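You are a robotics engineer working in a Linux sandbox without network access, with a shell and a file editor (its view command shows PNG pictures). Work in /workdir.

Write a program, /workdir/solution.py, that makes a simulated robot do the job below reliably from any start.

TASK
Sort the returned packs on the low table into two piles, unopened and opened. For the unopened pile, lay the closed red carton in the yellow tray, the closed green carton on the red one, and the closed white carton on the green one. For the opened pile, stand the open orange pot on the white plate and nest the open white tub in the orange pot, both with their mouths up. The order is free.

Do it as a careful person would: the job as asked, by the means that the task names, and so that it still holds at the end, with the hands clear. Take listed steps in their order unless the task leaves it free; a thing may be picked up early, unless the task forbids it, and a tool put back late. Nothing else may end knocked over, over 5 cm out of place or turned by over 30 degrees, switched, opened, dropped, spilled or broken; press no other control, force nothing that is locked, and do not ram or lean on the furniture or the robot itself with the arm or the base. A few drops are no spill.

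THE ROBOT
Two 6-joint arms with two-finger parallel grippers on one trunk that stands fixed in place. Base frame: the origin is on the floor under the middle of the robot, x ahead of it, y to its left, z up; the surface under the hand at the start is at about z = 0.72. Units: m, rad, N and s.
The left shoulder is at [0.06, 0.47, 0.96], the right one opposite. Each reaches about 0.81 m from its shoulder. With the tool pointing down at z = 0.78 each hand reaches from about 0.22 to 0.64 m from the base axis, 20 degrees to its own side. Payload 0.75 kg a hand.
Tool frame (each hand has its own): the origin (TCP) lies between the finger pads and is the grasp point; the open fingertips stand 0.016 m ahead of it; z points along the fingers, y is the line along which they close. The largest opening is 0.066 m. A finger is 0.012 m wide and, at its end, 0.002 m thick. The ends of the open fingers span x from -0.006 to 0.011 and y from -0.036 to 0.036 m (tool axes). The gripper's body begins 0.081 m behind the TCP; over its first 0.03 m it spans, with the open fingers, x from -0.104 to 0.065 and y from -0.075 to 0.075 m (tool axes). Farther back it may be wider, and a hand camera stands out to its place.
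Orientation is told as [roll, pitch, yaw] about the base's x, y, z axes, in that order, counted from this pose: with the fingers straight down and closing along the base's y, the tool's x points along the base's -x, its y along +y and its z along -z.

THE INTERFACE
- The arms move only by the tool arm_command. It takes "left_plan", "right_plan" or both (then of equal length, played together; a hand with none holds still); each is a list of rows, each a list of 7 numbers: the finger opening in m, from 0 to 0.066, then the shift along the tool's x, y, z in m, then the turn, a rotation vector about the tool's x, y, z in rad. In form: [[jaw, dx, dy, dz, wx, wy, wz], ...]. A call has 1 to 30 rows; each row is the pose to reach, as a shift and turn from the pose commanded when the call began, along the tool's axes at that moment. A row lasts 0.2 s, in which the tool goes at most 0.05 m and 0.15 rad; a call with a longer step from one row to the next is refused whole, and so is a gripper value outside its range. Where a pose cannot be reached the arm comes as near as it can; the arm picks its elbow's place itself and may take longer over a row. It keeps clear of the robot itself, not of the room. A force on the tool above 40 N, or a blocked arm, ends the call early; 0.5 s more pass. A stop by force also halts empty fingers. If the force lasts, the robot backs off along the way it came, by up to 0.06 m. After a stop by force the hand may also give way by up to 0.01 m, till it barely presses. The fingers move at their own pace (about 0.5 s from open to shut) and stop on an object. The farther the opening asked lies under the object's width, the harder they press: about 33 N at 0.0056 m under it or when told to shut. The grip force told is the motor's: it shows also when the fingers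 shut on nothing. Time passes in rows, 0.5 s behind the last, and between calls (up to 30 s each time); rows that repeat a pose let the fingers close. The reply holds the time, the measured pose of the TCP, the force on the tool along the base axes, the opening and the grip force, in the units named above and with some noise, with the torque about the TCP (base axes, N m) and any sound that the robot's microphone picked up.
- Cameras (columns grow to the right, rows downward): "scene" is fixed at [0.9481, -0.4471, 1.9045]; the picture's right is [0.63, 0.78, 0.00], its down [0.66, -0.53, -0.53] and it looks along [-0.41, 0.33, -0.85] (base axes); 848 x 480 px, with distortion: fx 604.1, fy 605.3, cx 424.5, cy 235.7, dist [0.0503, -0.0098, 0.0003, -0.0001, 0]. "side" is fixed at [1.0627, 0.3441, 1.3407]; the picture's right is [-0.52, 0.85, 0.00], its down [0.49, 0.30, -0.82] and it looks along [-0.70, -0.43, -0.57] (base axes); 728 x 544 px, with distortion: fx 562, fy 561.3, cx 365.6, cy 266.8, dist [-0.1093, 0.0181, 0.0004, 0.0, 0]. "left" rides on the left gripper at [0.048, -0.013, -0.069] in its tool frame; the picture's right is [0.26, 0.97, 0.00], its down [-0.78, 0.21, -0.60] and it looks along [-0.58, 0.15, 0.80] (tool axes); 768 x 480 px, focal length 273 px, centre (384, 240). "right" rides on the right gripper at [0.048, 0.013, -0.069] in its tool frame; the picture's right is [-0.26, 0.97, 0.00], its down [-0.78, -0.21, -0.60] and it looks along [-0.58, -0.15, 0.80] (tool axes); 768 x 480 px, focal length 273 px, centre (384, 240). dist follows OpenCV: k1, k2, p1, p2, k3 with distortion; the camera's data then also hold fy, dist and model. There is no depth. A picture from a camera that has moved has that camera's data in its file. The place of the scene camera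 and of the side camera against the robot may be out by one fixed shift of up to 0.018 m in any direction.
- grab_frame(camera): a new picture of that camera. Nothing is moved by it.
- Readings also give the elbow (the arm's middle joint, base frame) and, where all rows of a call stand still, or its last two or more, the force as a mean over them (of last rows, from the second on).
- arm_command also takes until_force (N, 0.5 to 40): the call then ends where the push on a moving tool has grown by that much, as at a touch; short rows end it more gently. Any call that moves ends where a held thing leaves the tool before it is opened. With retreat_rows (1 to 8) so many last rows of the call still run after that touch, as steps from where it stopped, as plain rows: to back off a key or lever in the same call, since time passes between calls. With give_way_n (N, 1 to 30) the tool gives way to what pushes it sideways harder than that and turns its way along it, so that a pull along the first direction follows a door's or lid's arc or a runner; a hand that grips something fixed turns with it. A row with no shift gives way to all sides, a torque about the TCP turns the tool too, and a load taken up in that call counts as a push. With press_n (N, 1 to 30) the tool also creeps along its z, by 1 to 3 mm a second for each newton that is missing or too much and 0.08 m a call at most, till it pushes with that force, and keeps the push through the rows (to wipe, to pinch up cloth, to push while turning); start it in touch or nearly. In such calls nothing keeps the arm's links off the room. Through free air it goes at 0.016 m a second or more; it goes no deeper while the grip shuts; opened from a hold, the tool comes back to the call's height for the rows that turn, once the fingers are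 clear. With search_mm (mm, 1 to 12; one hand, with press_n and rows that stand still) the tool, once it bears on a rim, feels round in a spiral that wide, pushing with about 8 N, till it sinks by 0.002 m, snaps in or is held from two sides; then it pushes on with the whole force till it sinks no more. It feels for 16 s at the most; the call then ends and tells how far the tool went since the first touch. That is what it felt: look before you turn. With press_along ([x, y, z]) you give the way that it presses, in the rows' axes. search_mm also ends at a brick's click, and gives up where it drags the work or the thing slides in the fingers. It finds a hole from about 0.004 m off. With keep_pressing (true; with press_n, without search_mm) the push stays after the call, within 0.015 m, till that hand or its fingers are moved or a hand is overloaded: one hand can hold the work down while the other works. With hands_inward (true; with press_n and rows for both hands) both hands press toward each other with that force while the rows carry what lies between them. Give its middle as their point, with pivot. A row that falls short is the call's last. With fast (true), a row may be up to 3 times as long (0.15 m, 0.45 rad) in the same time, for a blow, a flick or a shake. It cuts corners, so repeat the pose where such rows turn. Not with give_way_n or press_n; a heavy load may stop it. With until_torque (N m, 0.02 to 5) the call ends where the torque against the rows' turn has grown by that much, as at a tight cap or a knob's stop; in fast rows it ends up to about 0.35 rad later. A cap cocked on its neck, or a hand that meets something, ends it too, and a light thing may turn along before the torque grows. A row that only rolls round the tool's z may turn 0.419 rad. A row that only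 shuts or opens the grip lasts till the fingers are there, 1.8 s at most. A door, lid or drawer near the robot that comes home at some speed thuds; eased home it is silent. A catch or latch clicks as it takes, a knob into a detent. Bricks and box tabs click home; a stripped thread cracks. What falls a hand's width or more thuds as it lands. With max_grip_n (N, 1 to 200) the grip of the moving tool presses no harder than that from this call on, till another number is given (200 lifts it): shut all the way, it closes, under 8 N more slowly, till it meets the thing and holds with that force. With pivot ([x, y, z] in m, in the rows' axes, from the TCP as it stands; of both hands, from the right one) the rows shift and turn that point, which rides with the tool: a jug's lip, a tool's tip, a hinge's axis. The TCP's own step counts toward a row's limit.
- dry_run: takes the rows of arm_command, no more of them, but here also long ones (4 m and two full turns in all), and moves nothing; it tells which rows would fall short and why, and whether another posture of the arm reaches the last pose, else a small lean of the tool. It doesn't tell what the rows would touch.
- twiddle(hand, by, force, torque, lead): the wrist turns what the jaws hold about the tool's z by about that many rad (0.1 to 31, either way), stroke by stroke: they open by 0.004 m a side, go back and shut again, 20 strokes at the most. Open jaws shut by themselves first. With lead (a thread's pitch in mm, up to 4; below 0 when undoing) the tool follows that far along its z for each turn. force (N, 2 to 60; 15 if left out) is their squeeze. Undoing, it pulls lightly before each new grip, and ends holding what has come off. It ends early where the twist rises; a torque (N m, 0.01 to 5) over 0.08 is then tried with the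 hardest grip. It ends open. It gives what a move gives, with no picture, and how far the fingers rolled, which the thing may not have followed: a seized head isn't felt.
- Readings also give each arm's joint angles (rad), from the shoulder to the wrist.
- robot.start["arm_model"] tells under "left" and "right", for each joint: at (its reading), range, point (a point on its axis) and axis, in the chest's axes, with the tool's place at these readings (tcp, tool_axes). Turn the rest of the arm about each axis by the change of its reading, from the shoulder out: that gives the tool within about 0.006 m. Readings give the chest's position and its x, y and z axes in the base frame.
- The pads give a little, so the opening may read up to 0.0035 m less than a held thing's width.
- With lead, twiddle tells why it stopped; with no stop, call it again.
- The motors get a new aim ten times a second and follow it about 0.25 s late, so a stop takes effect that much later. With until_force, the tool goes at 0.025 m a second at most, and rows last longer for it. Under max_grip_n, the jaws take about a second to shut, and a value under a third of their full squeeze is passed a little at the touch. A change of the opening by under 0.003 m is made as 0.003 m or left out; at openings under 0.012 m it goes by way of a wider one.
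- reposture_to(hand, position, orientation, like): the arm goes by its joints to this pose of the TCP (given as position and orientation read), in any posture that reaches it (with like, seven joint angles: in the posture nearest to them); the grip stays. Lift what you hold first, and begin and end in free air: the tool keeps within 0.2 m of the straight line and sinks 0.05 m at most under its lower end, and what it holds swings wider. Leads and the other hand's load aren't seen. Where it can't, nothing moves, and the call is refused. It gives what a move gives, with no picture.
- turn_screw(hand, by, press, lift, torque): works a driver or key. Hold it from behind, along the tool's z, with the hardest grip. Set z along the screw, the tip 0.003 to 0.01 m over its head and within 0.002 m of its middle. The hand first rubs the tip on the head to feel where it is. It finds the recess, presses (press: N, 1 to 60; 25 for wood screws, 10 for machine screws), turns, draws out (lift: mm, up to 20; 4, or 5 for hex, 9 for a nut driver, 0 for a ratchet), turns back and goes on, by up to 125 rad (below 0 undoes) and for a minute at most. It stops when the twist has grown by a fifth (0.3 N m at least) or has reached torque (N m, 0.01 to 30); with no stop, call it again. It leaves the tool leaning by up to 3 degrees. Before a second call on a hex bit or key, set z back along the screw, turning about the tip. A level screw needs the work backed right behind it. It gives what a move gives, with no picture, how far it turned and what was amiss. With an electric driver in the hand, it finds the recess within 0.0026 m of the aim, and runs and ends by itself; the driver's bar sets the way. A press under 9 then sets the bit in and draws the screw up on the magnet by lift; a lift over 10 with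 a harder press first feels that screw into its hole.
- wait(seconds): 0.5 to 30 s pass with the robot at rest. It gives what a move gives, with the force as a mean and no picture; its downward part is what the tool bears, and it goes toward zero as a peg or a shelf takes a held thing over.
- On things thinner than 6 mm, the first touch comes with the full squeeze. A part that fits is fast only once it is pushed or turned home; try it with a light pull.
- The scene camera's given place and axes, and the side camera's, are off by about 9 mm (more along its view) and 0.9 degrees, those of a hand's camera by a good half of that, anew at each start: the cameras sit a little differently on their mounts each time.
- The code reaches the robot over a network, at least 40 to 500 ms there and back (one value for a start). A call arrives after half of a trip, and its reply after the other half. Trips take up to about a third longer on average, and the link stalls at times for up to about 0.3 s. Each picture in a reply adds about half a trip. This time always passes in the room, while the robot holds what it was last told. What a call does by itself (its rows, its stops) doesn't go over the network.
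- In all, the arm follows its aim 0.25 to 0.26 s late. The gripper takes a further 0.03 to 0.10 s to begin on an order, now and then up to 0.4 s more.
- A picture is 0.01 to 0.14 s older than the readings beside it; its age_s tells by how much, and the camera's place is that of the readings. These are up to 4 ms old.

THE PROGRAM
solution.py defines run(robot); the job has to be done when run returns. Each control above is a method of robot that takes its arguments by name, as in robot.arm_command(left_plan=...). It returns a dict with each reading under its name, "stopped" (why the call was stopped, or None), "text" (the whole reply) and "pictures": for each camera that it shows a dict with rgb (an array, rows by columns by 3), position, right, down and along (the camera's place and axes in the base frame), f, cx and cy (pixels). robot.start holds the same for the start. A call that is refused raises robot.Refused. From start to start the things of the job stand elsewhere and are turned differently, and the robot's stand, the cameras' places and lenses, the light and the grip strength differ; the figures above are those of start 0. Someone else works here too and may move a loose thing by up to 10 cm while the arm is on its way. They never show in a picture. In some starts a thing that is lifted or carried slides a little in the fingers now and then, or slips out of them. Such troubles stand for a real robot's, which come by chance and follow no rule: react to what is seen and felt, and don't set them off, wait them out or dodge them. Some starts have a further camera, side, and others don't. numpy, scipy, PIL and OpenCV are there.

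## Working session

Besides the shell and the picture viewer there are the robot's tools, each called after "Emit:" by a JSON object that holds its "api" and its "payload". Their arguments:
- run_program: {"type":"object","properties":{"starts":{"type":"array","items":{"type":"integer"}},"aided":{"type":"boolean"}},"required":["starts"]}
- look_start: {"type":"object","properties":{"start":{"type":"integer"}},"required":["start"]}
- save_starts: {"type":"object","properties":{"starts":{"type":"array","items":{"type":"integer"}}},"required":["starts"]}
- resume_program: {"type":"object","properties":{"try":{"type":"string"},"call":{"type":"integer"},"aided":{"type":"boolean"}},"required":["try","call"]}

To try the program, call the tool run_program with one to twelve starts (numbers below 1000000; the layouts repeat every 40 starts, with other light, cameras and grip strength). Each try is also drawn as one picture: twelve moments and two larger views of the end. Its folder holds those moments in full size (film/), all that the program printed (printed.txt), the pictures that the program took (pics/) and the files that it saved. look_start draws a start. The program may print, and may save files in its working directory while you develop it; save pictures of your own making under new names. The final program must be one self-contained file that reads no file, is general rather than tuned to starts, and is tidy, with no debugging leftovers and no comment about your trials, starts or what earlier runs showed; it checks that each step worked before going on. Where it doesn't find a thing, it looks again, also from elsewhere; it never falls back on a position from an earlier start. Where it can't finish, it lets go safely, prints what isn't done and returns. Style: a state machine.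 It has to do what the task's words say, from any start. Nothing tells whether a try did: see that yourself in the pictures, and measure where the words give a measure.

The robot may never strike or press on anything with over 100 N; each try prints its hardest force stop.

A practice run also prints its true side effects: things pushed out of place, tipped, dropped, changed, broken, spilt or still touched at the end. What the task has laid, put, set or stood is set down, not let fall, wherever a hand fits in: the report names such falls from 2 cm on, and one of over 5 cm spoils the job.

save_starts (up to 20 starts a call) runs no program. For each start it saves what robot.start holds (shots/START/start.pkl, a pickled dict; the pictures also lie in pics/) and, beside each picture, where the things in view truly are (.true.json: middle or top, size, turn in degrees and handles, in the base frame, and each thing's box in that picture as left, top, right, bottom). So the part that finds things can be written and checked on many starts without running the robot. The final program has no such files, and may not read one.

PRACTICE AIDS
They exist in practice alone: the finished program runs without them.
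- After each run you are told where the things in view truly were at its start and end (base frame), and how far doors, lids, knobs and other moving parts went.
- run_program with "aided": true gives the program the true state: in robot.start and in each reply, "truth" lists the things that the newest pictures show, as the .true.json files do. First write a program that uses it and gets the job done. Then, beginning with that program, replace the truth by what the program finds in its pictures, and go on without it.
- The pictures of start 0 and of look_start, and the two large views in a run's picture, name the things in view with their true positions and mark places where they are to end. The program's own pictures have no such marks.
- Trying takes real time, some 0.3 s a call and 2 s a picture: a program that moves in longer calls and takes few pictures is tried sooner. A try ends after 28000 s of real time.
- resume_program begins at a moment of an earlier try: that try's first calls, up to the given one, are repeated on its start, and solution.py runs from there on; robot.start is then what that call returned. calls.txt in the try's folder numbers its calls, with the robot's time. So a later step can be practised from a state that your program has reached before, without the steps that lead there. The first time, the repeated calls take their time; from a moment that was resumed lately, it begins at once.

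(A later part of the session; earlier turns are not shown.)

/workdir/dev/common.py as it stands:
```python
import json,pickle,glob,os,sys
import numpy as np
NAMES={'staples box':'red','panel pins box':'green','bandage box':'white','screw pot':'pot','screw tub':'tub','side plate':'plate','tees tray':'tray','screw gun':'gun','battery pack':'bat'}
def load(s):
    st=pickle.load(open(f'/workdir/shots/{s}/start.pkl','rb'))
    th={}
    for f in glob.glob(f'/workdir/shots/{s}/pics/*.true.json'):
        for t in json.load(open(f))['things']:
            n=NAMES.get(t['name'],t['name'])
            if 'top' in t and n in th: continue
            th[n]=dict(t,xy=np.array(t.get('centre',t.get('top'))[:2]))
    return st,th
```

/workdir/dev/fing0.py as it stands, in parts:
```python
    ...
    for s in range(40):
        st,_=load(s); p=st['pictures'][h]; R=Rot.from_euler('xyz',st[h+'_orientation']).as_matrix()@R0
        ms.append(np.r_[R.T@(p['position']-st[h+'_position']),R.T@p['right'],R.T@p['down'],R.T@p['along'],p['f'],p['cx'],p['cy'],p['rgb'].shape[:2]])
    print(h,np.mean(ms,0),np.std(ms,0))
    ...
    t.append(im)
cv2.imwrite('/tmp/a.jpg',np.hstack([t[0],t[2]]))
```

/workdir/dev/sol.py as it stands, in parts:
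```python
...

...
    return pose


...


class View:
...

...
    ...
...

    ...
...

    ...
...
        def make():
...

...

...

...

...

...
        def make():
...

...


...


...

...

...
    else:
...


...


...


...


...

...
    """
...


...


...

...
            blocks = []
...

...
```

```bash
cd /workdir/dev; cat > build.sh <<'E'
#!/bin/sh
# build.sh [debug]
cd /workdir/dev; cat parts/[0-8]*.py > sol.py; cp sol.py ../solution.py
[ "$1" = debug ] && cat parts/9*.py >> ../solution.py; true
E
chmod +x build.sh
cat > parts/0_head.py <<'E'
"""Sort the returned packs into an unopened pile and an opened pile.

The program is a state machine (class Job).  It finds the things by fitting their outlines to
the pictures, plans a grasp that suits both the pick and the place, steers the last centimetres
with the hand's camera, and checks every step before it takes the next one.
"""
import itertools
from dataclasses import dataclass
from enum import Enum, auto

import cv2
import numpy as np
from scipy.spatial.transform import Rotation

TABLE_Z = 0.72
HANDS = ("left", "right")
SIDE = {"left": 1.0, "right": -1.0}
JAW_OPEN = 0.066


# ---------------------------------------------------------------------------------------------
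# Poses (4 x 4 matrices)
# ---------------------------------------------------------------------------------------------

def make_pose(position=(0.0, 0.0, 0.0), rotation=None):
    pose = np.eye(4)
    pose[:3, 3] = position
    if rotation is not None:
        pose[:3, :3] = rotation
    return pose


def turn(vector):
    return Rotation.from_rotvec(vector).as_matrix()


def turn_vector(rotation):
    return Rotation.from_matrix(rotation).as_rotvec()


def upright(x, y, z, yaw=0.0):
    c, s = np.cos(yaw), np.sin(yaw)
    return np.array([[c, -s, 0, x], [s, c, 0, y], [0, 0, 1, z], [0, 0, 0, 1.0]])


def inverse(pose):
    return make_pose(-pose[:3, :3].T @ pose[:3, 3], pose[:3, :3].T)


def apply(pose, points):
    return np.asarray(points) @ pose[:3, :3].T + pose[:3, 3]


def nudged(pose, twist):
    """The pose shifted by twist[:3] and turned about its own origin by twist[3:]."""
    return make_pose(pose[:3, 3] + twist[:3], turn(twist[3:]) @ pose[:3, :3])


def difference(pose, other):
    """The twist that nudges other onto pose."""
    return np.r_[pose[:3, 3] - other[:3, 3], turn_vector(pose[:3, :3] @ other[:3, :3].T)]


def shifted(pose, shift):
    return make_pose(pose[:3, 3] + shift, pose[:3, :3])


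def raised(pose, height):
    return shifted(pose, (0.0, 0.0, height))


def yaw_of(pose):
    return np.arctan2(pose[1, 0] - pose[0, 1], pose[0, 0] + pose[1, 1])


def tilt_of(pose):
    return np.arccos(np.clip(pose[2, 2], -1.0, 1.0))


def apart(pose, other):
    """The level distance between two poses."""
    return np.linalg.norm(pose[:2, 3] - other[:2, 3])


def unit(vectors):
    return vectors / np.maximum(np.linalg.norm(vectors, axis=-1, keepdims=True), 1e-12)


def ramp(value, zero, one):
    return np.clip((value - zero) / (one - zero), 0.0, 1.0)


E
cat > parts/1_shapes.py <<'E'
# ---------------------------------------------------------------------------------------------
# The things.  Each has its origin in the middle of its foot, x along its length and z up.
# edges(eye) gives the points of the edges that face a camera, their directions, and their kinds.
# ---------------------------------------------------------------------------------------------

OUTLINE, FOOT, CREASE = range(3)


def segment(start, end, kind, count):
    start, end = np.asarray(start, float), np.asarray(end, float)
    steps = (np.arange(count) + 0.75) / (count + 0.5)
    return (start + steps[:, None] * (end - start), np.tile(unit(end - start), (count, 1)),
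            np.full(count, kind))


def joined(parts):
    return tuple(np.concatenate(column) for column in zip(*parts))


def circle(count):
    angles = np.arange(count) * 2 * np.pi / count
    return np.c_[np.cos(angles), np.sin(angles), np.zeros(count)]


class Box:
    """A carton or, with a floor, an open tray."""
    is_round = False

    def __init__(self, length, width, height, floor=None, taper=0.0):
        self.length, self.width, self.height = length, width, height
        self.is_open = floor is not None
        self.seat = floor if self.is_open else height
        self.half = np.array([length, width]) / 2
        self.radius = np.linalg.norm(self.half)
        signs = np.array([[1, -1], [1, 1], [-1, 1], [-1, -1]])
        self.top = np.c_[signs * self.half, np.full(4, height)]
        self.foot = np.c_[signs * (self.half - taper), np.zeros(4)]
        self.hull = np.r_[self.top, self.foot]
        self.normals = np.cross(np.roll(self.top, -1, 0) - self.top, self.top - self.foot)

    def edges(self, eye):
        facing = ((eye - self.top) * self.normals).sum(1) > 0
        from_above = eye[2] > self.height
        parts = []
        for i in range(4):
            j = (i + 1) % 4
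            if facing[i] or from_above:
                kind = CREASE if facing[i] and from_above else OUTLINE
                parts.append(segment(self.top[i], self.top[j], kind, 10 + 4 * (i % 2)))
            if facing[i]:
                parts.append(segment(self.foot[i], self.foot[j], FOOT, 10 + 4 * (i % 2)))
            if facing[i] or facing[i - 1]:
                kind = CREASE if facing[i] and facing[i - 1] else OUTLINE
                parts.append(segment(self.foot[i], self.top[i], kind, 7))
        return joined(parts)

    def crossing(self, origins, rays):
        """Where rays enter and leave the footprint, as fractions of their length."""
        safe = np.where(np.abs(rays[:, :2]) < 1e-9, 1e-9, rays[:, :2])
        first, second = (-self.half - origins[:, :2]) / safe, (self.half - origins[:, :2]) / safe
        return np.minimum(first, second).max(1), np.maximum(first, second).min(1)

    def outside(self, points):
        """The signed level distance of points from the footprint."""
        over = np.abs(points[..., :2]) - self.half
        return np.linalg.norm(np.maximum(over, 0), axis=-1) + np.minimum(over.max(-1), 0)


class Cup:
    """A round, open thing: pot, tub or plate."""
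    is_round = True
    is_open = True

    def __init__(self, radius, foot_radius, height, floor):
        self.radius, self.foot_radius, self.height, self.seat = radius, foot_radius, height, floor
        self.top = circle(16) * radius + [0, 0, height]
        self.foot = circle(16) * foot_radius
        self.hull = np.r_[self.top, self.foot]

    def edges(self, eye):
        ring = circle(64)
        along = np.cross([0, 0, 1], ring)
        flare = (self.radius - self.foot_radius) / self.height
        rim = ring * self.radius + [0, 0, self.height]
        if flare > 1:
            return rim, along, np.full(len(rim), OUTLINE)
        reach = self.foot_radius + flare * eye[2]
        facing = ring @ eye > reach
        parts = [(rim, along, np.where(facing, CREASE, OUTLINE)),
                 (ring[facing] * self.foot_radius, along[facing], np.full(facing.sum(), FOOT))]
        if 0 < facing.sum() < len(ring):
            bearing, spread = np.arctan2(eye[1], eye[0]), np.arccos(reach / np.hypot(*eye[:2]))
            for angle in (bearing - spread, bearing + spread):
                out = np.array([np.cos(angle), np.sin(angle), 0.0])
                parts.append(segment(out * self.foot_radius,
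                                     out * self.radius + [0, 0, self.height], OUTLINE, 12))
        return joined(parts)

    def crossing(self, origins, rays):
        a = np.maximum((rays[:, :2] ** 2).sum(1), 1e-12)
        b = (rays[:, :2] * origins[:, :2]).sum(1)
        square = b * b - a * ((origins[:, :2] ** 2).sum(1) - self.radius ** 2)
        root = np.sign(square) * np.sqrt(np.abs(square))
        return (-b - root) / a, (-b + root) / a

    def outside(self, points):
        return np.linalg.norm(points[..., :2], axis=-1) - self.radius


SHAPES = {
    "tray": Box(0.200, 0.140, 0.045, floor=0.003, taper=0.002),
    "pot": Cup(0.0495, 0.0475, 0.060, floor=0.004),
    "red": Box(0.090, 0.045, 0.030),
    "green": Box(0.070, 0.050, 0.040),
    "plate": Cup(0.099, 0.060, 0.020, floor=0.006),
    "tub": Cup(0.0435, 0.0415, 0.070, floor=0.030),
    "white": Box(0.080, 0.040, 0.060),
}


def hides(shape, pose, points, eye):
    """Which of the points the thing hides from the eye."""
    local = inverse(pose)
    origins = apply(local, points)
    rays = apply(local, eye) - origins
    enter, leave = shape.crossing(origins, rays)
    z_enter = origins[:, 2] + np.maximum(enter, 0) * rays[:, 2]
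    z_leave = origins[:, 2] + np.minimum(leave, 1) * rays[:, 2]
    crossed = (leave > np.maximum(enter, 0)) & (enter < 1)
    solid = (np.minimum(z_enter, z_leave) < shape.height - 0.001) & (np.maximum(z_enter, z_leave) > 0)
    if shape.is_open:
        within = (enter < 0) & (origins[:, 2] > 0)
        solid &= ~within | (z_leave < shape.height)
    return crossed & solid


E
cat > parts/2_view.py <<'E'
# ---------------------------------------------------------------------------------------------
# Pictures
# ---------------------------------------------------------------------------------------------

# Hue in degrees (zero, one, one, zero) and saturation (zero, one) of the coloured things.
COLOURS = {
    "red": ((-22, -12, 7, 13), (0.42, 0.58)),
    "pot": ((4, 11, 27, 33), (0.55, 0.72)),
    "tray": ((27, 33, 56, 64), (0.52, 0.68)),
    "green": ((88, 106, 155, 170), (0.30, 0.46)),
    "drill": ((-95, -80, -35, -22), (0.18, 0.30)),
}

# Corners of a finger in tool axes, y counted outward from its gripping face.
FINGER_EDGES = np.array([[[8.9, 0.0, 14.6], [-1.3, -0.1, 14.2]],
                         [[8.2, 2.1, 14.6], [15.7, 17.9, -22.0]],
                         [[-1.3, -0.1, 14.2], [-24.8, 6.4, -50.0]]]) / 1000
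FINGER_BODY = np.r_[FINGER_EDGES.reshape(-1, 3),
                    np.array([[17.0, 50.0, -32.0], [17.0, 58.0, -55.0], [-25.0, 58.0, -75.0],
                              [-25.0, 0.0, -75.0], [16.0, 0.0, -22.0]]) / 1000]


def finger_points(points, side, gap):
    return (points + [0, gap / 2, 0]) * [1, side, 1]


def camera_pose(picture):
    axes = np.array([picture["right"], picture["down"], picture["along"]], float).T
    return make_pose(picture["position"], Rotation.from_matrix(axes).as_matrix())


def sample(image, pixels):
    """The image's values at a 2-D array of pixel places."""
    grid = np.ascontiguousarray(pixels, np.float32)
    return cv2.remap(image, grid, None, cv2.INTER_LINEAR, borderMode=cv2.BORDER_REPLICATE)


class View:
    """A picture.  Its camera sits at mount on a carrier: the tool, or a point of the room."""

    def __init__(self, picture, carrier, mount, gap=None):
        self.rgb = np.asarray(picture["rgb"], np.float32)[..., :3]
        self.carrier, self.mount, self.gap = carrier, mount, gap
        self.focal = np.array([picture["f"], picture.get("fy", picture["f"])])
        self.centre = np.array([picture["cx"], picture["cy"]]) - 0.5
        self.radial = np.asarray(picture.get("dist", (0.0, 0.0)))[:2]
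        self.size = np.array(self.rgb.shape[1::-1])
        self.layers = {}

    @property
    def pose(self):
        return self.carrier @ self.mount

    def pixels(self, local):
        """Where points given in the camera's axes show; those behind it land far outside."""
        flat = local[..., :2] / np.maximum(local[..., 2:], 1e-3)
        square = np.minimum((flat ** 2).sum(-1, keepdims=True), 1.5)
        flat = flat * (1 + self.radial[0] * square + self.radial[1] * square ** 2)
        return np.clip(flat * self.focal + self.centre, -2e4, 2e4)

    def project(self, points):
        return self.pixels(apply(inverse(self.pose), points))

    def on_level(self, pixels, z):
        """Where the rays of pixels meet the level z."""
        flat = (pixels - self.centre) / self.focal
        square = (flat ** 2).sum(-1, keepdims=True)
        flat = flat / (1 + self.radial[0] * square + self.radial[1] * square ** 2)
        pose = self.pose
        rays = np.c_[flat, np.ones(len(flat))] @ pose[:3, :3].T
        return pose[:3, 3] + rays * (z - pose[2, 3]) / np.minimum(rays[:, 2:], -1e-3)

    def layer(self, key, make):
        if key not in self.layers:
            self.layers[key] = np.asarray(make(), np.float32)
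        return self.layers[key]

    def tones(self, blur):
        """Brightness and two colour contrasts, on a scale where shade counts little."""
        def make():
            logs = np.log(cv2.GaussianBlur(self.rgb, (0, 0), blur) + 12)
            return cv2.transform(logs, np.array([[0.3, 0.5, 0.2], [1.5, -1.5, 0], [0.5, 0.5, -1]]))
        return self.layer(("tones", blur), make)

    def likeness(self, name):
        """For each pixel, from 0 to 1, how well it has the thing's colour."""
        hue, saturation, value = cv2.split(self.layer("hsv", lambda: cv2.cvtColor(
            cv2.GaussianBlur(self.rgb, (0, 0), 0.8) / 255, cv2.COLOR_RGB2HSV)))

        def coloured():
            (a, b, c, d), vivid = COLOURS[name]
            signed = np.where(hue > 220, hue - 360, hue)
            return (ramp(signed, a, b) * ramp(signed, d, c) * ramp(saturation, *vivid)
                    * ramp(value, 0.05, 0.12))

        def white():
            usual = np.median(value[::4, ::4][value[::4, ::4] > 0.15])
            return ramp(saturation, 0.40, 0.26) * ramp(value, 0.7 * usual, min(1.6 * usual, 0.95))

        if name == "finger":
            return self.layer(name, lambda: ramp(value, 0.36, 0.16) * ramp(saturation, 0.7, 0.4))
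        return self.layer(name, coloured) if name in COLOURS else self.layer("white", white)

    def clear(self):
        """1 where the picture shows the room, 0 on the hand's own fingers and at the border."""
        def make():
            mask = np.zeros(self.rgb.shape[:2], np.uint8)
            mask[1:-1, 1:-1] = 1
            for side in (-1, 1) if self.gap is not None else ():
                local = apply(inverse(self.mount), finger_points(FINGER_BODY, side, self.gap))
                cv2.fillConvexPoly(mask, cv2.convexHull(self.pixels(local).astype(np.int32)), 0)
            return cv2.erode(mask, np.ones((7, 7), np.uint8))
        return self.layer("clear", make)

    def shows(self, pixels):
        return sample(self.clear(), pixels) > 0.5


@dataclass
class Outline:
    """The edges of a thing as a view should show them."""
    points: np.ndarray
    pixels: np.ndarray
    normals: np.ndarray
    kinds: np.ndarray
    share: float


def projected_edges(view, points, directions, middle):
    """The pixels of edge points, and the edges' normals in the picture, pointing outward."""
    pixels = view.project(points)
    normals = unit(view.project(points + 1e-4 * directions) - pixels) @ [[0, 1], [-1, 0]]
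    outward = view.project(points + 1e-3 * (points - middle)) - pixels
    return pixels, normals * np.where((normals * outward).sum(1, keepdims=True) < 0, -1, 1)


def outline_of(view, name, poses):
    shape, pose, eye = SHAPES[name], poses[name], view.pose[:3, 3]
    points, directions, kinds = shape.edges(apply(inverse(pose), eye))
    points = apply(pose, points)
    pixels, normals = projected_edges(view, points, directions @ pose[:3, :3].T,
                                      apply(pose, [0, 0, 0.8 * shape.height]))
    seen = view.shows(pixels[None])[0]
    for other, other_pose in poses.items():
        if other != name:
            seen &= ~hides(SHAPES[other], other_pose, points, eye)
    return Outline(points[seen], pixels[seen], normals[seen], kinds[seen], seen.mean())


def edge_evidence(view, name, outline, reach):
    """Offsets up to reach pixels along each normal, and how much each looks like the edge."""
    step = max(0.5, reach / 10)
    count = int(np.ceil(reach / step))
    offsets = np.arange(-count - 6, count + 7) * step
    places = outline.pixels[:, None] + offsets[:, None] * outline.normals[:, None]
    tones = sample(view.tones(0.8 if step < 1.2 else 1.6), places)
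    likeness = sample(view.likeness(name), places)

    def at(values, shift):
        return values[:, 6 + shift:len(offsets) - 6 + shift]

    change = at(tones, -2) - at(tones, 2)
    contrast = np.linalg.norm(change, axis=-1)
    inner = np.maximum(at(likeness, -3), at(likeness, -6))
    outer = np.minimum(at(likeness, 3), at(likeness, 6))
    if name in COLOURS or name == "finger":
        border = 0.25 * (1 - outer) + 0.75 * np.clip(inner - outer, 0, 1)
        crease = 0.15 + 0.6 * np.maximum(inner, outer)
    else:
        border = crease = np.where(change[..., 0] > 0, 0.55 + 0.45 * inner, 0.3)
    evidence = np.where(outline.kinds[:, None] == CREASE, crease, border)
    evidence = evidence * contrast ** 2 / (contrast ** 2 + 0.12 ** 2)
    visible = view.shows(places)
    return offsets[6:-6], evidence * at(visible, 0), contrast


def find_edges(view, name, outline, reach):
    """For each point, the offset in pixels to the likeliest edge nearby, and its weight."""
    offsets, evidence, contrast = edge_evidence(view, name, outline, reach)
    before, here, after = contrast[:, :-2], contrast[:, 1:-1], contrast[:, 2:]
    peaks = evidence[:, 1:-1] * ((here >= before) & (here > after))
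    choice = peaks * np.sqrt(here) * np.exp(-0.5 * (offsets[1:-1] / (0.7 * reach)) ** 2)
    best = np.arange(len(choice)), choice.argmax(1)
    bend = np.minimum(before[best] - 2 * here[best] + after[best], -1e-6)
    fraction = np.clip(0.5 * (before[best] - after[best]) / bend, -0.5, 0.5)
    return offsets[1:-1][best[1]] + fraction * (offsets[1] - offsets[0]), peaks[best]


def pixel_gradients(view, outline):
    """By how many pixels each edge moves along its normal for each metre that its point moves."""
    pose = view.pose
    local = apply(inverse(pose), outline.points)
    scaled = outline.normals * view.focal / local[:, 2:]
    return np.c_[scaled, -(scaled * local[:, :2]).sum(1) / local[:, 2]] @ pose[:3, :3].T


def twist_rows(gradients, points, origin):
    return np.c_[gradients, np.cross(points - origin, gradients)]


@dataclass
class Belief:
    """A pose, and the spread of its six twist components."""
    pose: np.ndarray
    spread: np.ndarray


def spread(level, height, tilt, yaw):
    return np.array([level, level, height, tilt, tilt, yaw])


def fit(view, carrier, beliefs, others, reaches, held=None, starts=None):
    """Fit the view's carrier and the things together to the picture's edges.

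    The belief about a held thing is in the carrier's axes; others only hide things.  Returns
    the new beliefs about the carrier and the things, and leaves the view at the fitted pose.
    """
    names = list(beliefs)
    priors = [carrier] + [beliefs[name] for name in names]
    states = [view.carrier] + [(starts or {}).get(name, beliefs[name].pose) for name in names]
    stiffness = 1 / np.concatenate([prior.spread for prior in priors]) ** 2
    normal = np.diag(stiffness)
    for reach in reaches:
        poses = {**others, **dict(zip(names, states[1:]))}
        if held in beliefs:
            poses[held] = view.carrier @ poses[held]
        blocks = []
        for index, name in enumerate(names, 1):
            outline = outline_of(view, name, poses)
            if len(outline.points) < 6:
                continue
            offsets, weights = find_edges(view, name, outline, reach)
            gradients = pixel_gradients(view, outline)
            rows = np.zeros((len(offsets), len(stiffness)))
            own = twist_rows(gradients, outline.points, poses[name][:3, 3])
            if name == held:
                own = own @ np.kron(np.eye(2), view.carrier[:3, :3])
            else:
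                rows[:, :6] = -twist_rows(gradients, outline.points, view.carrier[:3, 3])
            rows[:, 6 * index:6 * index + 6] = own
            noise = np.hypot(reach / 4, 0.0004 * np.linalg.norm(gradients, axis=1))
            blocks.append((rows / noise[:, None], offsets / noise,
                           weights * np.where(outline.kinds == OUTLINE, 0.3, 0.15)))
        if not blocks:
            break
        rows, offsets, weights = joined(blocks)
        drift = np.concatenate([difference(state, prior.pose) for state, prior in zip(states, priors)])
        change, normal = robust_step(rows, offsets, weights, stiffness, drift)
        states = [nudged(state, twist) for state, twist in zip(states, change.reshape(-1, 6))]
        view.carrier = states[0]
    spreads = np.sqrt(np.diag(np.linalg.inv(normal))).reshape(-1, 6)
    fitted = [Belief(*pair) for pair in zip(states, spreads)]
    return fitted[0], dict(zip(names, fitted[1:]))


def robust_step(rows, offsets, weights, stiffness, drift):
    """A least-squares step with a prior, in which stray edges lose their say."""
    change = np.zeros(len(stiffness))
    for scale in (4.0, 2.5, 1.5, 1.2):
        trust = weights / (1 + ((offsets - rows @ change) / scale) ** 2) ** 1.5
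        normal = rows.T @ (rows * trust[:, None]) + np.diag(stiffness)
        change = np.linalg.solve(normal, rows.T @ (trust * offsets) - stiffness * drift)
    return change, normal


def support(view, name, poses):
    """How well the picture bears out a thing's edges (0 to 1), and the share of them in view."""
    outline = outline_of(view, name, poses)
    if len(outline.points) < 6:
        return 0.0, 0.0
    offsets, weights = find_edges(view, name, outline, 3)
    slack = np.hypot(1.2, 0.0007 * np.linalg.norm(pixel_gradients(view, outline), axis=1))
    agreement = ramp(weights, 0.03, 0.3) * np.exp(-0.5 * (offsets / slack) ** 2)
    return np.average(agreement, weights=np.where(outline.kinds == OUTLINE, 1.0, 0.4)), outline.share


def calibrate_mount(shots, mount):
    """Find where a hand's camera truly sits from pictures of its fingers at several openings."""
    views = [(View(picture, np.eye(4), mount), gap) for picture, gap in shots]
    stiffness = 1 / np.array([0.004] * 3 + [0.007] * 3) ** 2

    def descend(found, reaches):
        for reach in reaches:
            blocks = []
            for (view, gap), side in itertools.product(views, (-1, 1)):
                view.mount = found
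                points, directions, kinds = joined(
                    [segment(*finger_points(ends, side, gap), OUTLINE, count)
                     for ends, count in zip(FINGER_EDGES, (8, 20, 20))])
                middle = finger_points(np.array([0.003, 0.004, -0.005]), side, gap)
                outline = Outline(points, *projected_edges(view, points, directions, middle), kinds, 1.0)
                rows = -twist_rows(pixel_gradients(view, outline), points, found[:3, 3])
                blocks.append((rows, *find_edges(view, "finger", outline, reach)))
            rows, offsets, weights = joined(blocks)
            change, _ = robust_step(rows * 4 / reach, offsets * 4 / reach, 0.5 * weights,
                                    stiffness, difference(found, mount))
            found = nudged(found, change)
        return np.mean(weights * (np.abs(offsets) < 1)), found

    shifts = np.r_[np.zeros((1, 3)), 0.006 * np.eye(3), -0.006 * np.eye(3)]
    tries = [descend(shifted(mount, shift), (30, 20, 12, 6, 3, 2)) for shift in shifts]
    return max(tries, key=lambda attempt: attempt[0])[1]


E
cat > dbg.py <<'E'
from common import *
from sol import *
np.set_printoptions(precision=1,suppress=True,linewidth=220)
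R0=np.diag([-1.,1,-1])
def rpose(r,h): return make_pose(r[h+'_position'],Rotation.from_euler('xyz',r[h+'_orientation']).as_matrix()@R0)
def tposes(th): return {n:upright(*th[n]['xy'],0.72,np.radians(th[n]['yaw']+(90 if n=='tray' else 0))) for n in SHAPES if n in th}
def draw(view,poses,text='',k=1):
    im=(255*(view.rgb[:,:,::-1]/255)**0.75).astype(np.uint8).copy(); c=view.clear()<.5; im[c,0]=np.minimum(255,im[c,0].astype(int)+40)
    im=cv2.resize(im,None,fx=k,fy=k,interpolation=cv2.INTER_CUBIC)
    for n in poses:
        o=outline_of(view,n,poses)
        for u,kd in zip(o.pixels,o.kinds): cv2.circle(im,tuple((((u+.5)*k-.5)*16).astype(int)),16,[(255,0,255),(255,255,0),(255,0,0)][kd],-1,cv2.LINE_AA,4)
    cv2.putText(im,text,(5,im.shape[0]-8),0,0.7,(0,255,255),2); return im
def mont(ims,cols,w,out='/tmp/a.jpg'):
    ims=[cv2.resize(i,(w,w*5//8),interpolation=cv2.INTER_AREA) for i in ims]
    while len(ims)%cols: ims.append(ims[0]*0)
    cv2.imwrite(out,np.vstack([np.hstack(ims[i:i+cols]) for i in range(0,len(ims),cols)]))
def mmdeg(d): return np.r_[d[:3]*1e3,np.degrees(d[3:])]
E
cat > t1.py <<'E'
from dbg import *
import time
ims=[]
for s in(1,7,9,24,65):
    log=pickle.load(open(f'../runs/004_start{s}/log.pkl','rb')); P=tposes(load(s%40)[1]); M={}
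    for h in HANDS:
        L=[x for x in log if x[0]==h]
        m0=inverse(rpose(L[0][1],h))@camera_pose(L[0][2]['pictures'][h]); t=time.time()
        M[h]=(m0,calibrate_mount([(x[2]['pictures'][h],x[1][h+'_finger_gap']) for x in (L[1],L[3])],m0))
        m2=calibrate_mount([(x[2]['pictures'][h],x[1][h+'_finger_gap']) for x in (L[0],L[-1])],m0)
        print(s,h,'mount',mmdeg(difference(M[h][1],m0)),mmdeg(difference(m2,m0)),round(time.time()-t,1))
    for i,(h,rd,r) in enumerate(log):
        if i in(1,2,4,5): continue
        p=r['pictures'][h]; read=camera_pose(p)@inverse(M[h][0]); best=None
        v=View(p,read,M[h][1],rd[h+'_finger_gap'])
        for w in np.r_[np.zeros((1,3)),.06*np.eye(3),-.06*np.eye(3)]:
            v.carrier=nudged(read,np.r_[0,0,0,w])
            c,b=fit(v,Belief(read,spread(.01,.01,.07,.07)),{n:Belief(P[n],spread(.0005,1e-5,1e-5,.01)) for n in P},{},(30,20,12,8,5,3,2))
            PP={n:b[n].pose for n in b}; sp={n:support(v,n,PP) for n in b}; sc=sum(a*b for a,b in sp.values())
            if best is None or sc>best[0]: best=(sc,c,PP,sp)
        sc,c,PP,sp=best; v.carrier=c.pose
        print('  ',i,h[0],mmdeg(difference(c.pose,read)),mmdeg(c.spread)[[0,2,3]],' '.join(f'{n[:2]}{a:.2f}' for n,(a,b) in sp.items() if b>.2))
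        if s==7 and i>6: ims.append(draw(v,PP,str(i)))
mont(ims[1:7],3,640)
E
./build.sh; time python3 t1.py
```

```text
1 left mount [ 0.3 -3.3 -3.   0.2  0.2  0.2] [ 0.2 -3.6 -2.9  0.1  0.2  0. ] 0.4
1 right mount [ 0.9  4.7  0.6  0.2 -0.1  0.3] [0.8 4.6 0.6 0.1 0.  0.2] 0.4
   0 l [-5.6 -6.9 -1.7 -0.4 -2.8 -1.9] [0.9 0.7 0.2] tr0.76 po0.74 re0.81 gr0.86 tu0.90 wh0.95
   3 r [-3.   5.   1.3  0.9 -0.6 -4.7] [1.3 1.1 0.3] tr0.89 po0.86 pl0.75 tu0.90
   6 l [-5.6 -2.1  0.4  0.4 -2.9 -1.5] [2.7 2.2 0.3] tr0.81 pl0.72 wh0.94
   7 r [-0.2  5.   0.3  1.1  0.4 -5.1] [0.6 0.5 0.2] po0.96 pl0.95 tu0.87 wh0.74
   8 r [-1.3  4.7 -0.4  1.2  0.3 -5. ] [0.5 0.5 0.2] po0.95 pl0.90 tu0.81
   9 r [-0.9  5.1  0.1  0.9  0.2 -5. ] [0.6 0.5 0.2] po0.97 pl0.92 tu0.87 wh0.45
   10 r [-2.3  2.   0.1  1.8  0.2 -4.9] [0.6 0.5 0.1] tr0.81 po0.94 gr0.79 pl0.80 wh0.76
   11 r [ 2.9  0.3 -0.7  2.1  0.8 -5.4] [0.9 0.4 0.3] po0.69 pl0.98 tu0.90
   12 r [ 3.1 -1.   0.3  3.4  1.2 -3.9] [1.4 1.1 0.2] tr0.91 pl0.95
   13 r [ 0.7  4.1 -0.9  1.7  1.1 -1.3] [4.4 0.6 0.3] tr0.43 pl0.99
   14 r [-2.   1.1  2.   3.2  1.7 -4.7] [0.4 0.5 0.1] tr0.74 re0.93 pl0.84 wh0.87
7 left mount [-2.9  0.8  1.8  0.1 -0.2  0. ] [-2.9  0.8  1.9  0.1 -0.3  0. ] 0.4
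7 right mount [-4.7 -6.2  3.4  0.  -0.  -0. ] [-4.8 -6.2  3.4 -0.   0.1 -0. ] 0.4
   0 l [-1.4  1.6  2.1  0.8  1.   9. ] [1.9 1.1 0.3] tr0.91 re0.91 gr0.82 pl0.99 wh0.86
   3 r [ 1.1  1.1 -2.3 -0.1 -0.7  0.1] [0.8 0.8 0.1] po0.91 re0.88 gr0.84 pl0.88 tu0.84 wh0.92
   6 l [ 0.2  3.2 -0.3 -0.1  1.4  8.5] [2.9 2.  0.3] tr0.71 pl0.95 wh0.95
   7 r [ 1.4 -1.2 -2.5  0.2 -0.6  0.1] [0.6 0.6 0.2] po0.51 gr0.82 pl0.92 tu0.90
   8 r [ 1.  -0.5 -2.2  0.1 -0.5  0.3] [0.5 0.5 0.2] gr0.85 pl0.90 tu0.89
   9 r [ 1.  -1.  -2.6  0.1 -0.6  0.3] [0.6 0.6 0.2] po0.51 gr0.82 pl0.91 tu0.89
   10 r [-0.8  0.  -2.6 -0.3 -1.   0.4] [0.5 0.5 0.1] tr0.78 po0.74 gr0.91 pl0.89 tu0.81 wh0.88
   11 r [ 2.5 -0.8 -2.3  0.2 -0.4  0. ] [0.8 0.6 0.4] pl0.93 tu0.91
   12 r [ 2.4  2.2 -2.  -0.6 -0.4  0.8] [1.  1.2 0.3] tr0.67 pl0.99
   13 r [-4.4 -1.4 -4.1  0.1 -1.8 -0.2] [2.  0.9 0.2] tr0.73 pl0.94
   14 r [-0.1 -0.3 -0.9 -0.1 -0.6  0.8] [0.4 0.8 0.1] tr0.67 po0.87 re0.92 gr0.76 pl0.95 wh0.89
9 left mount [-5.9 -1.1 -0.3 -0.1  0.3 -0.2] [-5.9 -1.1 -0.3 -0.   0.2 -0.2] 0.4
9 right mount [-5.5  0.4  4.   0.2  0.6 -0.1] [-5.5  0.5  4.   0.2  0.6 -0.1] 0.3
   0 l [-1.3  6.5 -0.5 -0.9  0.8  2.1] [1.3 0.9 0.4] tr0.79 re0.83 gr0.80 wh0.89
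   3 r [ 7.2 -4.  -1.  -2.1 -0.1  2.2] [0.9 0.8 0.2] po0.88 re0.88 gr0.92 pl0.89 tu0.85 wh0.93
   6 l [-4.6  1.   4.1 -0.1  0.5  2.1] [3.2 3.  0.4] tr0.69 re0.84 gr0.91 pl0.99 wh0.92
   7 r [ 4.5 -5.2 -1.8 -1.9  0.4  2.8] [0.7 1.  0.3] po0.74 gr0.77 pl0.92 tu0.84
   8 r [ 4.2 -3.5 -0.7 -2.2  0.6  3. ] [0.5 0.9 0.3] po0.53 gr0.64 pl0.96 tu0.78
   9 r [ 4.3 -4.4 -1.9 -2.   0.5  2.9] [0.6 0.9 0.3] po0.71 gr0.70 pl0.93 tu0.84
   10 r [ 4.3 -6.6 -1.4 -1.7  0.1  3.1] [0.6 0.5 0.1] tr0.82 po0.74 gr0.80 pl0.93 wh0.81
   11 r [ 4.7 -3.4 -1.1 -2.1  0.6  2.6] [0.7 0.4 0.4] pl0.99 tu0.86
   12 r [ 5.5 -4.2 -3.2 -2.5  0.6  3. ] [1.  1.1 0.3] tr0.88 pl0.99
   13 r [ -7.5 -13.9 -28.2  -3.8   3.5   2.1] [1.8 0.8 0.3] tr0.88 pl0.99
   14 r [ 5.3 -6.8 -1.2 -2.1 -0.8  3.2] [0.5 0.6 0.1] tr0.82 re0.64 gr0.92 pl0.89 wh0.89
24 left mount [-0.4  1.5  4.8 -0.   0.4 -0.1] [-0.4  1.5  4.9 -0.   0.4 -0.1] 0.3
24 right mount [-5.4  1.1  1.8  0.4  0.6 -0. ] [-5.6  1.3  1.9  0.4  0.7  0.1] 0.3
   0 l [ 2.   0.9 -1.4  4.2 -2.4 -0.2] [1.  1.1 0.3] tr0.81 re0.95 gr0.91 wh0.94
   3 r [ 3.5 -7.7  0.5  0.1  2.1 -1.4] [1.1 1.  0.2] po0.79 re0.79 gr0.76 pl0.84 tu0.81 wh0.93
   6 l [ 5.4  3.8 -2.5  3.7 -0.3  0.6] [3.1 2.  0.3] tr0.76 pl1.00 wh0.92
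   7 r [ 1.2 -4.  -2.7  0.4  2.  -1.8] [0.7 0.6 0.2] po0.71 pl0.93 tu0.98
   8 r [ 0.6 -3.1 -1.4  0.4  2.  -1.9] [0.5 0.4 0.3] po0.71 pl0.89 tu0.99
   9 r [ 1.2 -4.2 -2.1  0.5  2.  -1.9] [0.6 0.5 0.3] po0.77 pl0.93 tu0.99
   10 r [-1.8 -4.  -0.6  0.4  1.5 -1.7] [0.5 0.5 0.1] tr0.80 po0.83 pl0.72 tu0.97 wh0.85
   11 r [ 3.2 -5.4 -0.5  1.2  2.7 -2.3] [0.8 0.4 0.4] pl0.97 tu0.85
   12 r [ 2.3 -4.2 -5.   0.9  1.8 -2.1] [1.1 1.  0.4] tr0.83 pl0.99
   13 r [ 2.8 -7.2 -4.1  1.5  2.9 -1.2] [3.  0.6 0.2] tr0.61 pl0.98
   14 r [ 2.2 -7.4  0.7  0.9  2.1 -1.6] [0.4 0.5 0.1] tr0.76 re0.81 gr0.81 pl0.94 wh0.75
65 left mount [ 0.7 -1.3  0.7  0.3 -0.1  0.2] [ 0.6 -1.4  0.8  0.2 -0.1  0.2] 0.3
65 right mount [-5.3  0.1 -3.4 -0.4  0.1 -0.4] [-5.3  0.1 -3.1 -0.4  0.  -0.3] 0.3
   0 l [-0.4 -2.2  1.6  1.2 -1.   2.2] [1.6 1.2 0.2] tr0.87 re0.93 gr0.83 pl0.99 wh0.92
   3 r [ 1.9  1.3 -0.5 -0.6  0.7  2.7] [0.8 0.7 0.2] po0.94 re0.78 pl0.85 tu0.85
   6 l [-0.6 -0.8  3.9  1.3 -0.6  2.3] [2.3 1.8 0.3] tr0.69 gr0.89 pl0.99 wh0.92
   7 r [ 1.2  0.2 -0.7 -0.5  0.8  2.8] [0.6 0.6 0.3] po0.96 gr0.87 pl0.84 tu0.83
   8 r [ 0.6 -0.7 -1.  -0.3  0.6  2.8] [0.4 0.6 0.2] po0.97 gr0.84 pl0.84 tu0.81
   9 r [ 0.5 -0.1 -1.  -0.3  0.8  2.8] [0.5 0.6 0.3] po0.96 gr0.86 pl0.84 tu0.83
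   10 r [-1.7 -0.6 -1.5 -0.3  0.2  2.8] [0.6 0.6 0.1] tr0.75 po0.95 gr0.77 pl0.82 wh0.81
   11 r [ 2.8 -2.9 -0.4  0.3  0.7  2.6] [0.8 0.6 0.3] po0.62 pl0.95 tu0.88
   12 r [ 2.8  0.3 -3.8 -1.5  0.5  2.5] [0.8 1.1 0.4] tr0.85 pl0.99
   13 r [-4.1 -5.5 -3.3  0.1 -0.5  2.5] [2.  0.9 0.3] tr0.82 pl0.97
   14 r [ 0.6 -0.3  0.9 -1.6  0.2  2.5] [0.7 0.6 0.2] tr0.45 re0.72 gr0.93 pl0.86 wh0.87
real	0m27.533s
user	0m29.516s
sys	0m0.592s
```

View /tmp/a.jpg

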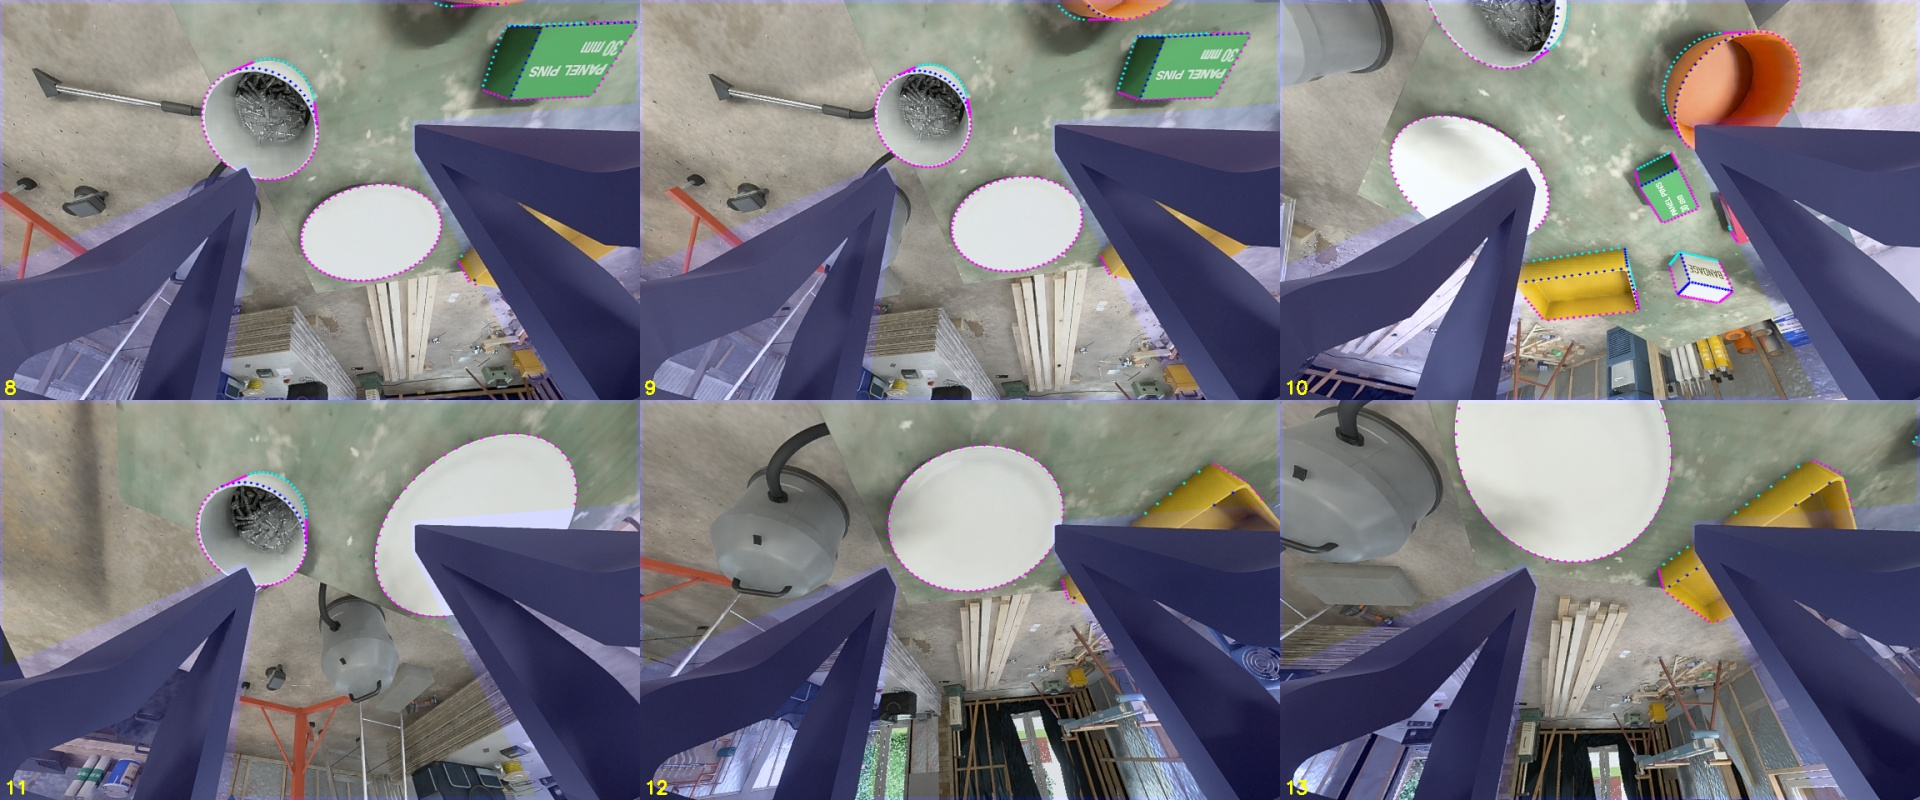

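```bash
cd /workdir/dev
cat > t2.py <<'E'
from dbg import *
res={}; views=[]
for s in range(40):
    st,th=load(s); P=tposes(th)
    for cam,p in st['pictures'].items():
        cp=camera_pose(p); best=None
        if cam in HANDS:
            read=rpose(st,cam); m0=inverse(read)@cp; v=View(p,read,calibrate_mount([(p,.066)],m0),.066); pr=spread(.005,.005,.05,.07); W=np.r_[np.zeros((1,3)),.06*np.eye(3),-.06*np.eye(3)]
        else: read=cp; v=View(p,cp,np.eye(4)); pr=spread(.012,.012,.012,.012); W=np.zeros((1,3))
        for w in W:
            v.carrier=nudged(read,np.r_[0,0,0,w])
            c,b=fit(v,Belief(read,pr),{n:Belief(P[n],spread(.0004,1e-5,1e-5,.006)) for n in P},{},(30,20,12,8,5,3,2))
            PP={n:b[n].pose for n in b}; sp={n:support(v,n,PP) for n in b}; sc=sum(a*b for a,b in sp.values())
            if best is None or sc>best[0]: best=(sc,c,PP,sp)
        sc,c,PP,sp=best; v.carrier=c.pose; views.append((s,cam,c.pose,v.mount,sc/sum(b for a,b in sp.values()),difference(c.pose,read)))
        for n in PP:
            if sp[n][1]<.4: continue
            o=outline_of(v,n,PP); off,w=find_edges(v,n,o,4); mm=off/np.linalg.norm(pixel_gradients(v,o),axis=1)*1e3
            for k in range(3):
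                m=(o.kinds==k)&(w>.15)
                if m.sum()>4: res.setdefault((n,cam in HANDS),[[],[],[],[]])[k].append(np.median(mm[m]))
            res.setdefault((n,cam in HANDS),[[],[],[],[]])[3].append(sp[n][0]*100)
for k,v in sorted(res.items()): print(k,[round(float(np.median(x)),2) if x else None for x in v[:3]],np.percentile(v[3],[0,5,25,50]))
pickle.dump(views,open('views.pkl','wb'))
for hand in(0,1):
    D=np.array([mmdeg(v[5]) for v in views if (v[1] in HANDS)==hand and v[4]>.6]); print(len(D),D.mean(0),D.std(0),abs(D).max(0))
E
time python3 t2.py
cat > t3.py <<'E'
from dbg import *
views=pickle.load(open('views.pkl','rb'))
xs=np.arange(-.13,.25,.002); zs=np.arange(.28,-.01,-.002); X,Z=np.meshgrid(xs,zs); A=[];Pu=[];B=[]
bx,by=np.meshgrid(np.arange(-.2,.3,.002),np.arange(-.7,.7,.004),indexing='ij'); BB={z:[] for z in(.80,.82,.835,.85)}
for s,cam,c,m,q,_ in views:
    if cam in HANDS or q<.6: continue
    st,th=load(s); v=View(st['pictures'][cam],c,m); g=th['gun']; T=upright(*g['xy'],.72,np.radians(g['yaw']))
    u=v.project(apply(T,np.stack([X,0*X,Z],-1))); im=sample(v.rgb,u); im[~v.shows(u)]=np.nan; A.append(im)
    l=sample(v.likeness('drill'),u); l[~v.shows(u)]=np.nan; Pu.append(l)
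    for z in BB:
        u=v.project(np.stack([bx,by,0*bx+z],-1)); im=sample(v.rgb,u); im[~v.shows(u)]=np.nan; BB[z].append(im)
def grid(im,xs,ys,k):
    im=cv2.resize(np.nan_to_num(im).astype(np.uint8),None,fx=k,fy=k)
    for i,x in enumerate(xs):
        if abs(x*20-round(x*20))<1e-6: im[:,i*k]=(0,200,0); cv2.putText(im,f'{x:.2f}',(i*k,12),0,.4,(0,255,255))
    for i,x in enumerate(ys):
        if abs(x*20-round(x*20))<1e-6: im[i*k]=(0,200,0); cv2.putText(im,f'{x:.2f}',(0,i*k),0,.4,(0,255,255))
    return im
a=np.hstack([grid(np.nanmedian(A,0)[...,::-1]*1.5,xs,zs,4),grid(np.repeat(np.nanmean(Pu,0)[...,None]*255,3,2),xs,zs,4)])
b=np.hstack([grid(np.nanpercentile(np.array(BB[z])[:,:,100:195],70,axis=0)[...,::-1]*1.3,[],bx[:,0],2) for z in BB])
cv2.imwrite('/tmp/a.jpg',np.vstack([a,np.hstack([b,0*b])]))
E
python3 t3.py 2>/dev/null
```

```text
('green', False) [-0.7, -0.89, 0.32] [64.9 75.1 81.1 83.8]
('green', True) [-0.35, -0.78, -0.04] [67.2 73.1 78.3 83. ]
('plate', False) [0.9, None, None] [60.3 69.5 83.6 87.3]
('plate', True) [0.78, None, None] [71.9 73.8 81.9 85.7]
('pot', False) [-0.92, -1.88, -1.61] [60.6 67.8 73.8 75.6]
('pot', True) [-0.04, -2.77, -0.66] [59.9 63.2 72.  75.9]
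('red', False) [-0.23, -0.89, 0.44] [67.1 76.7 82.  84.1]
('red', True) [-0.04, -0.93, 0.39] [69.  74.5 81.  83.9]
('tray', False) [-1.18, 0.16, -0.35] [52.8 61.7 69.6 74.8]
('tray', True) [-0.62, -1.9, 0.07] [49.4 59.6 72.9 77.6]
('tub', False) [0.08, -0.56, -1.07] [60.2 73.1 84.  87.8]
('tub', True) [0.21, -0.93, 0.5] [63.2 78.9 83.8 86. ]
('white', False) [-0.01, -0.48, 0.07] [78.2 82.9 87.3 89.7]
('white', True) [0.05, -0.33, 0.33] [74.5 81.  87.4 89.9]
80 [ 0.  -3.6 -6.3  0.3 -0.1  0. ] [8.3 8.4 7.2 0.4 0.4 0.5] [26.8 20.6 23.7  1.2  1.5  1.2]
80 [-0.2 -0.1 -0.9 -0.1 -0.6  0.4] [3.8 4.2 2.2 2.1 2.2 2.6] [ 8.8 10.4  5.7  5.4  6.1  9. ]
real	0m58.983s
user	1m34.631s
sys	0m0.710s
```

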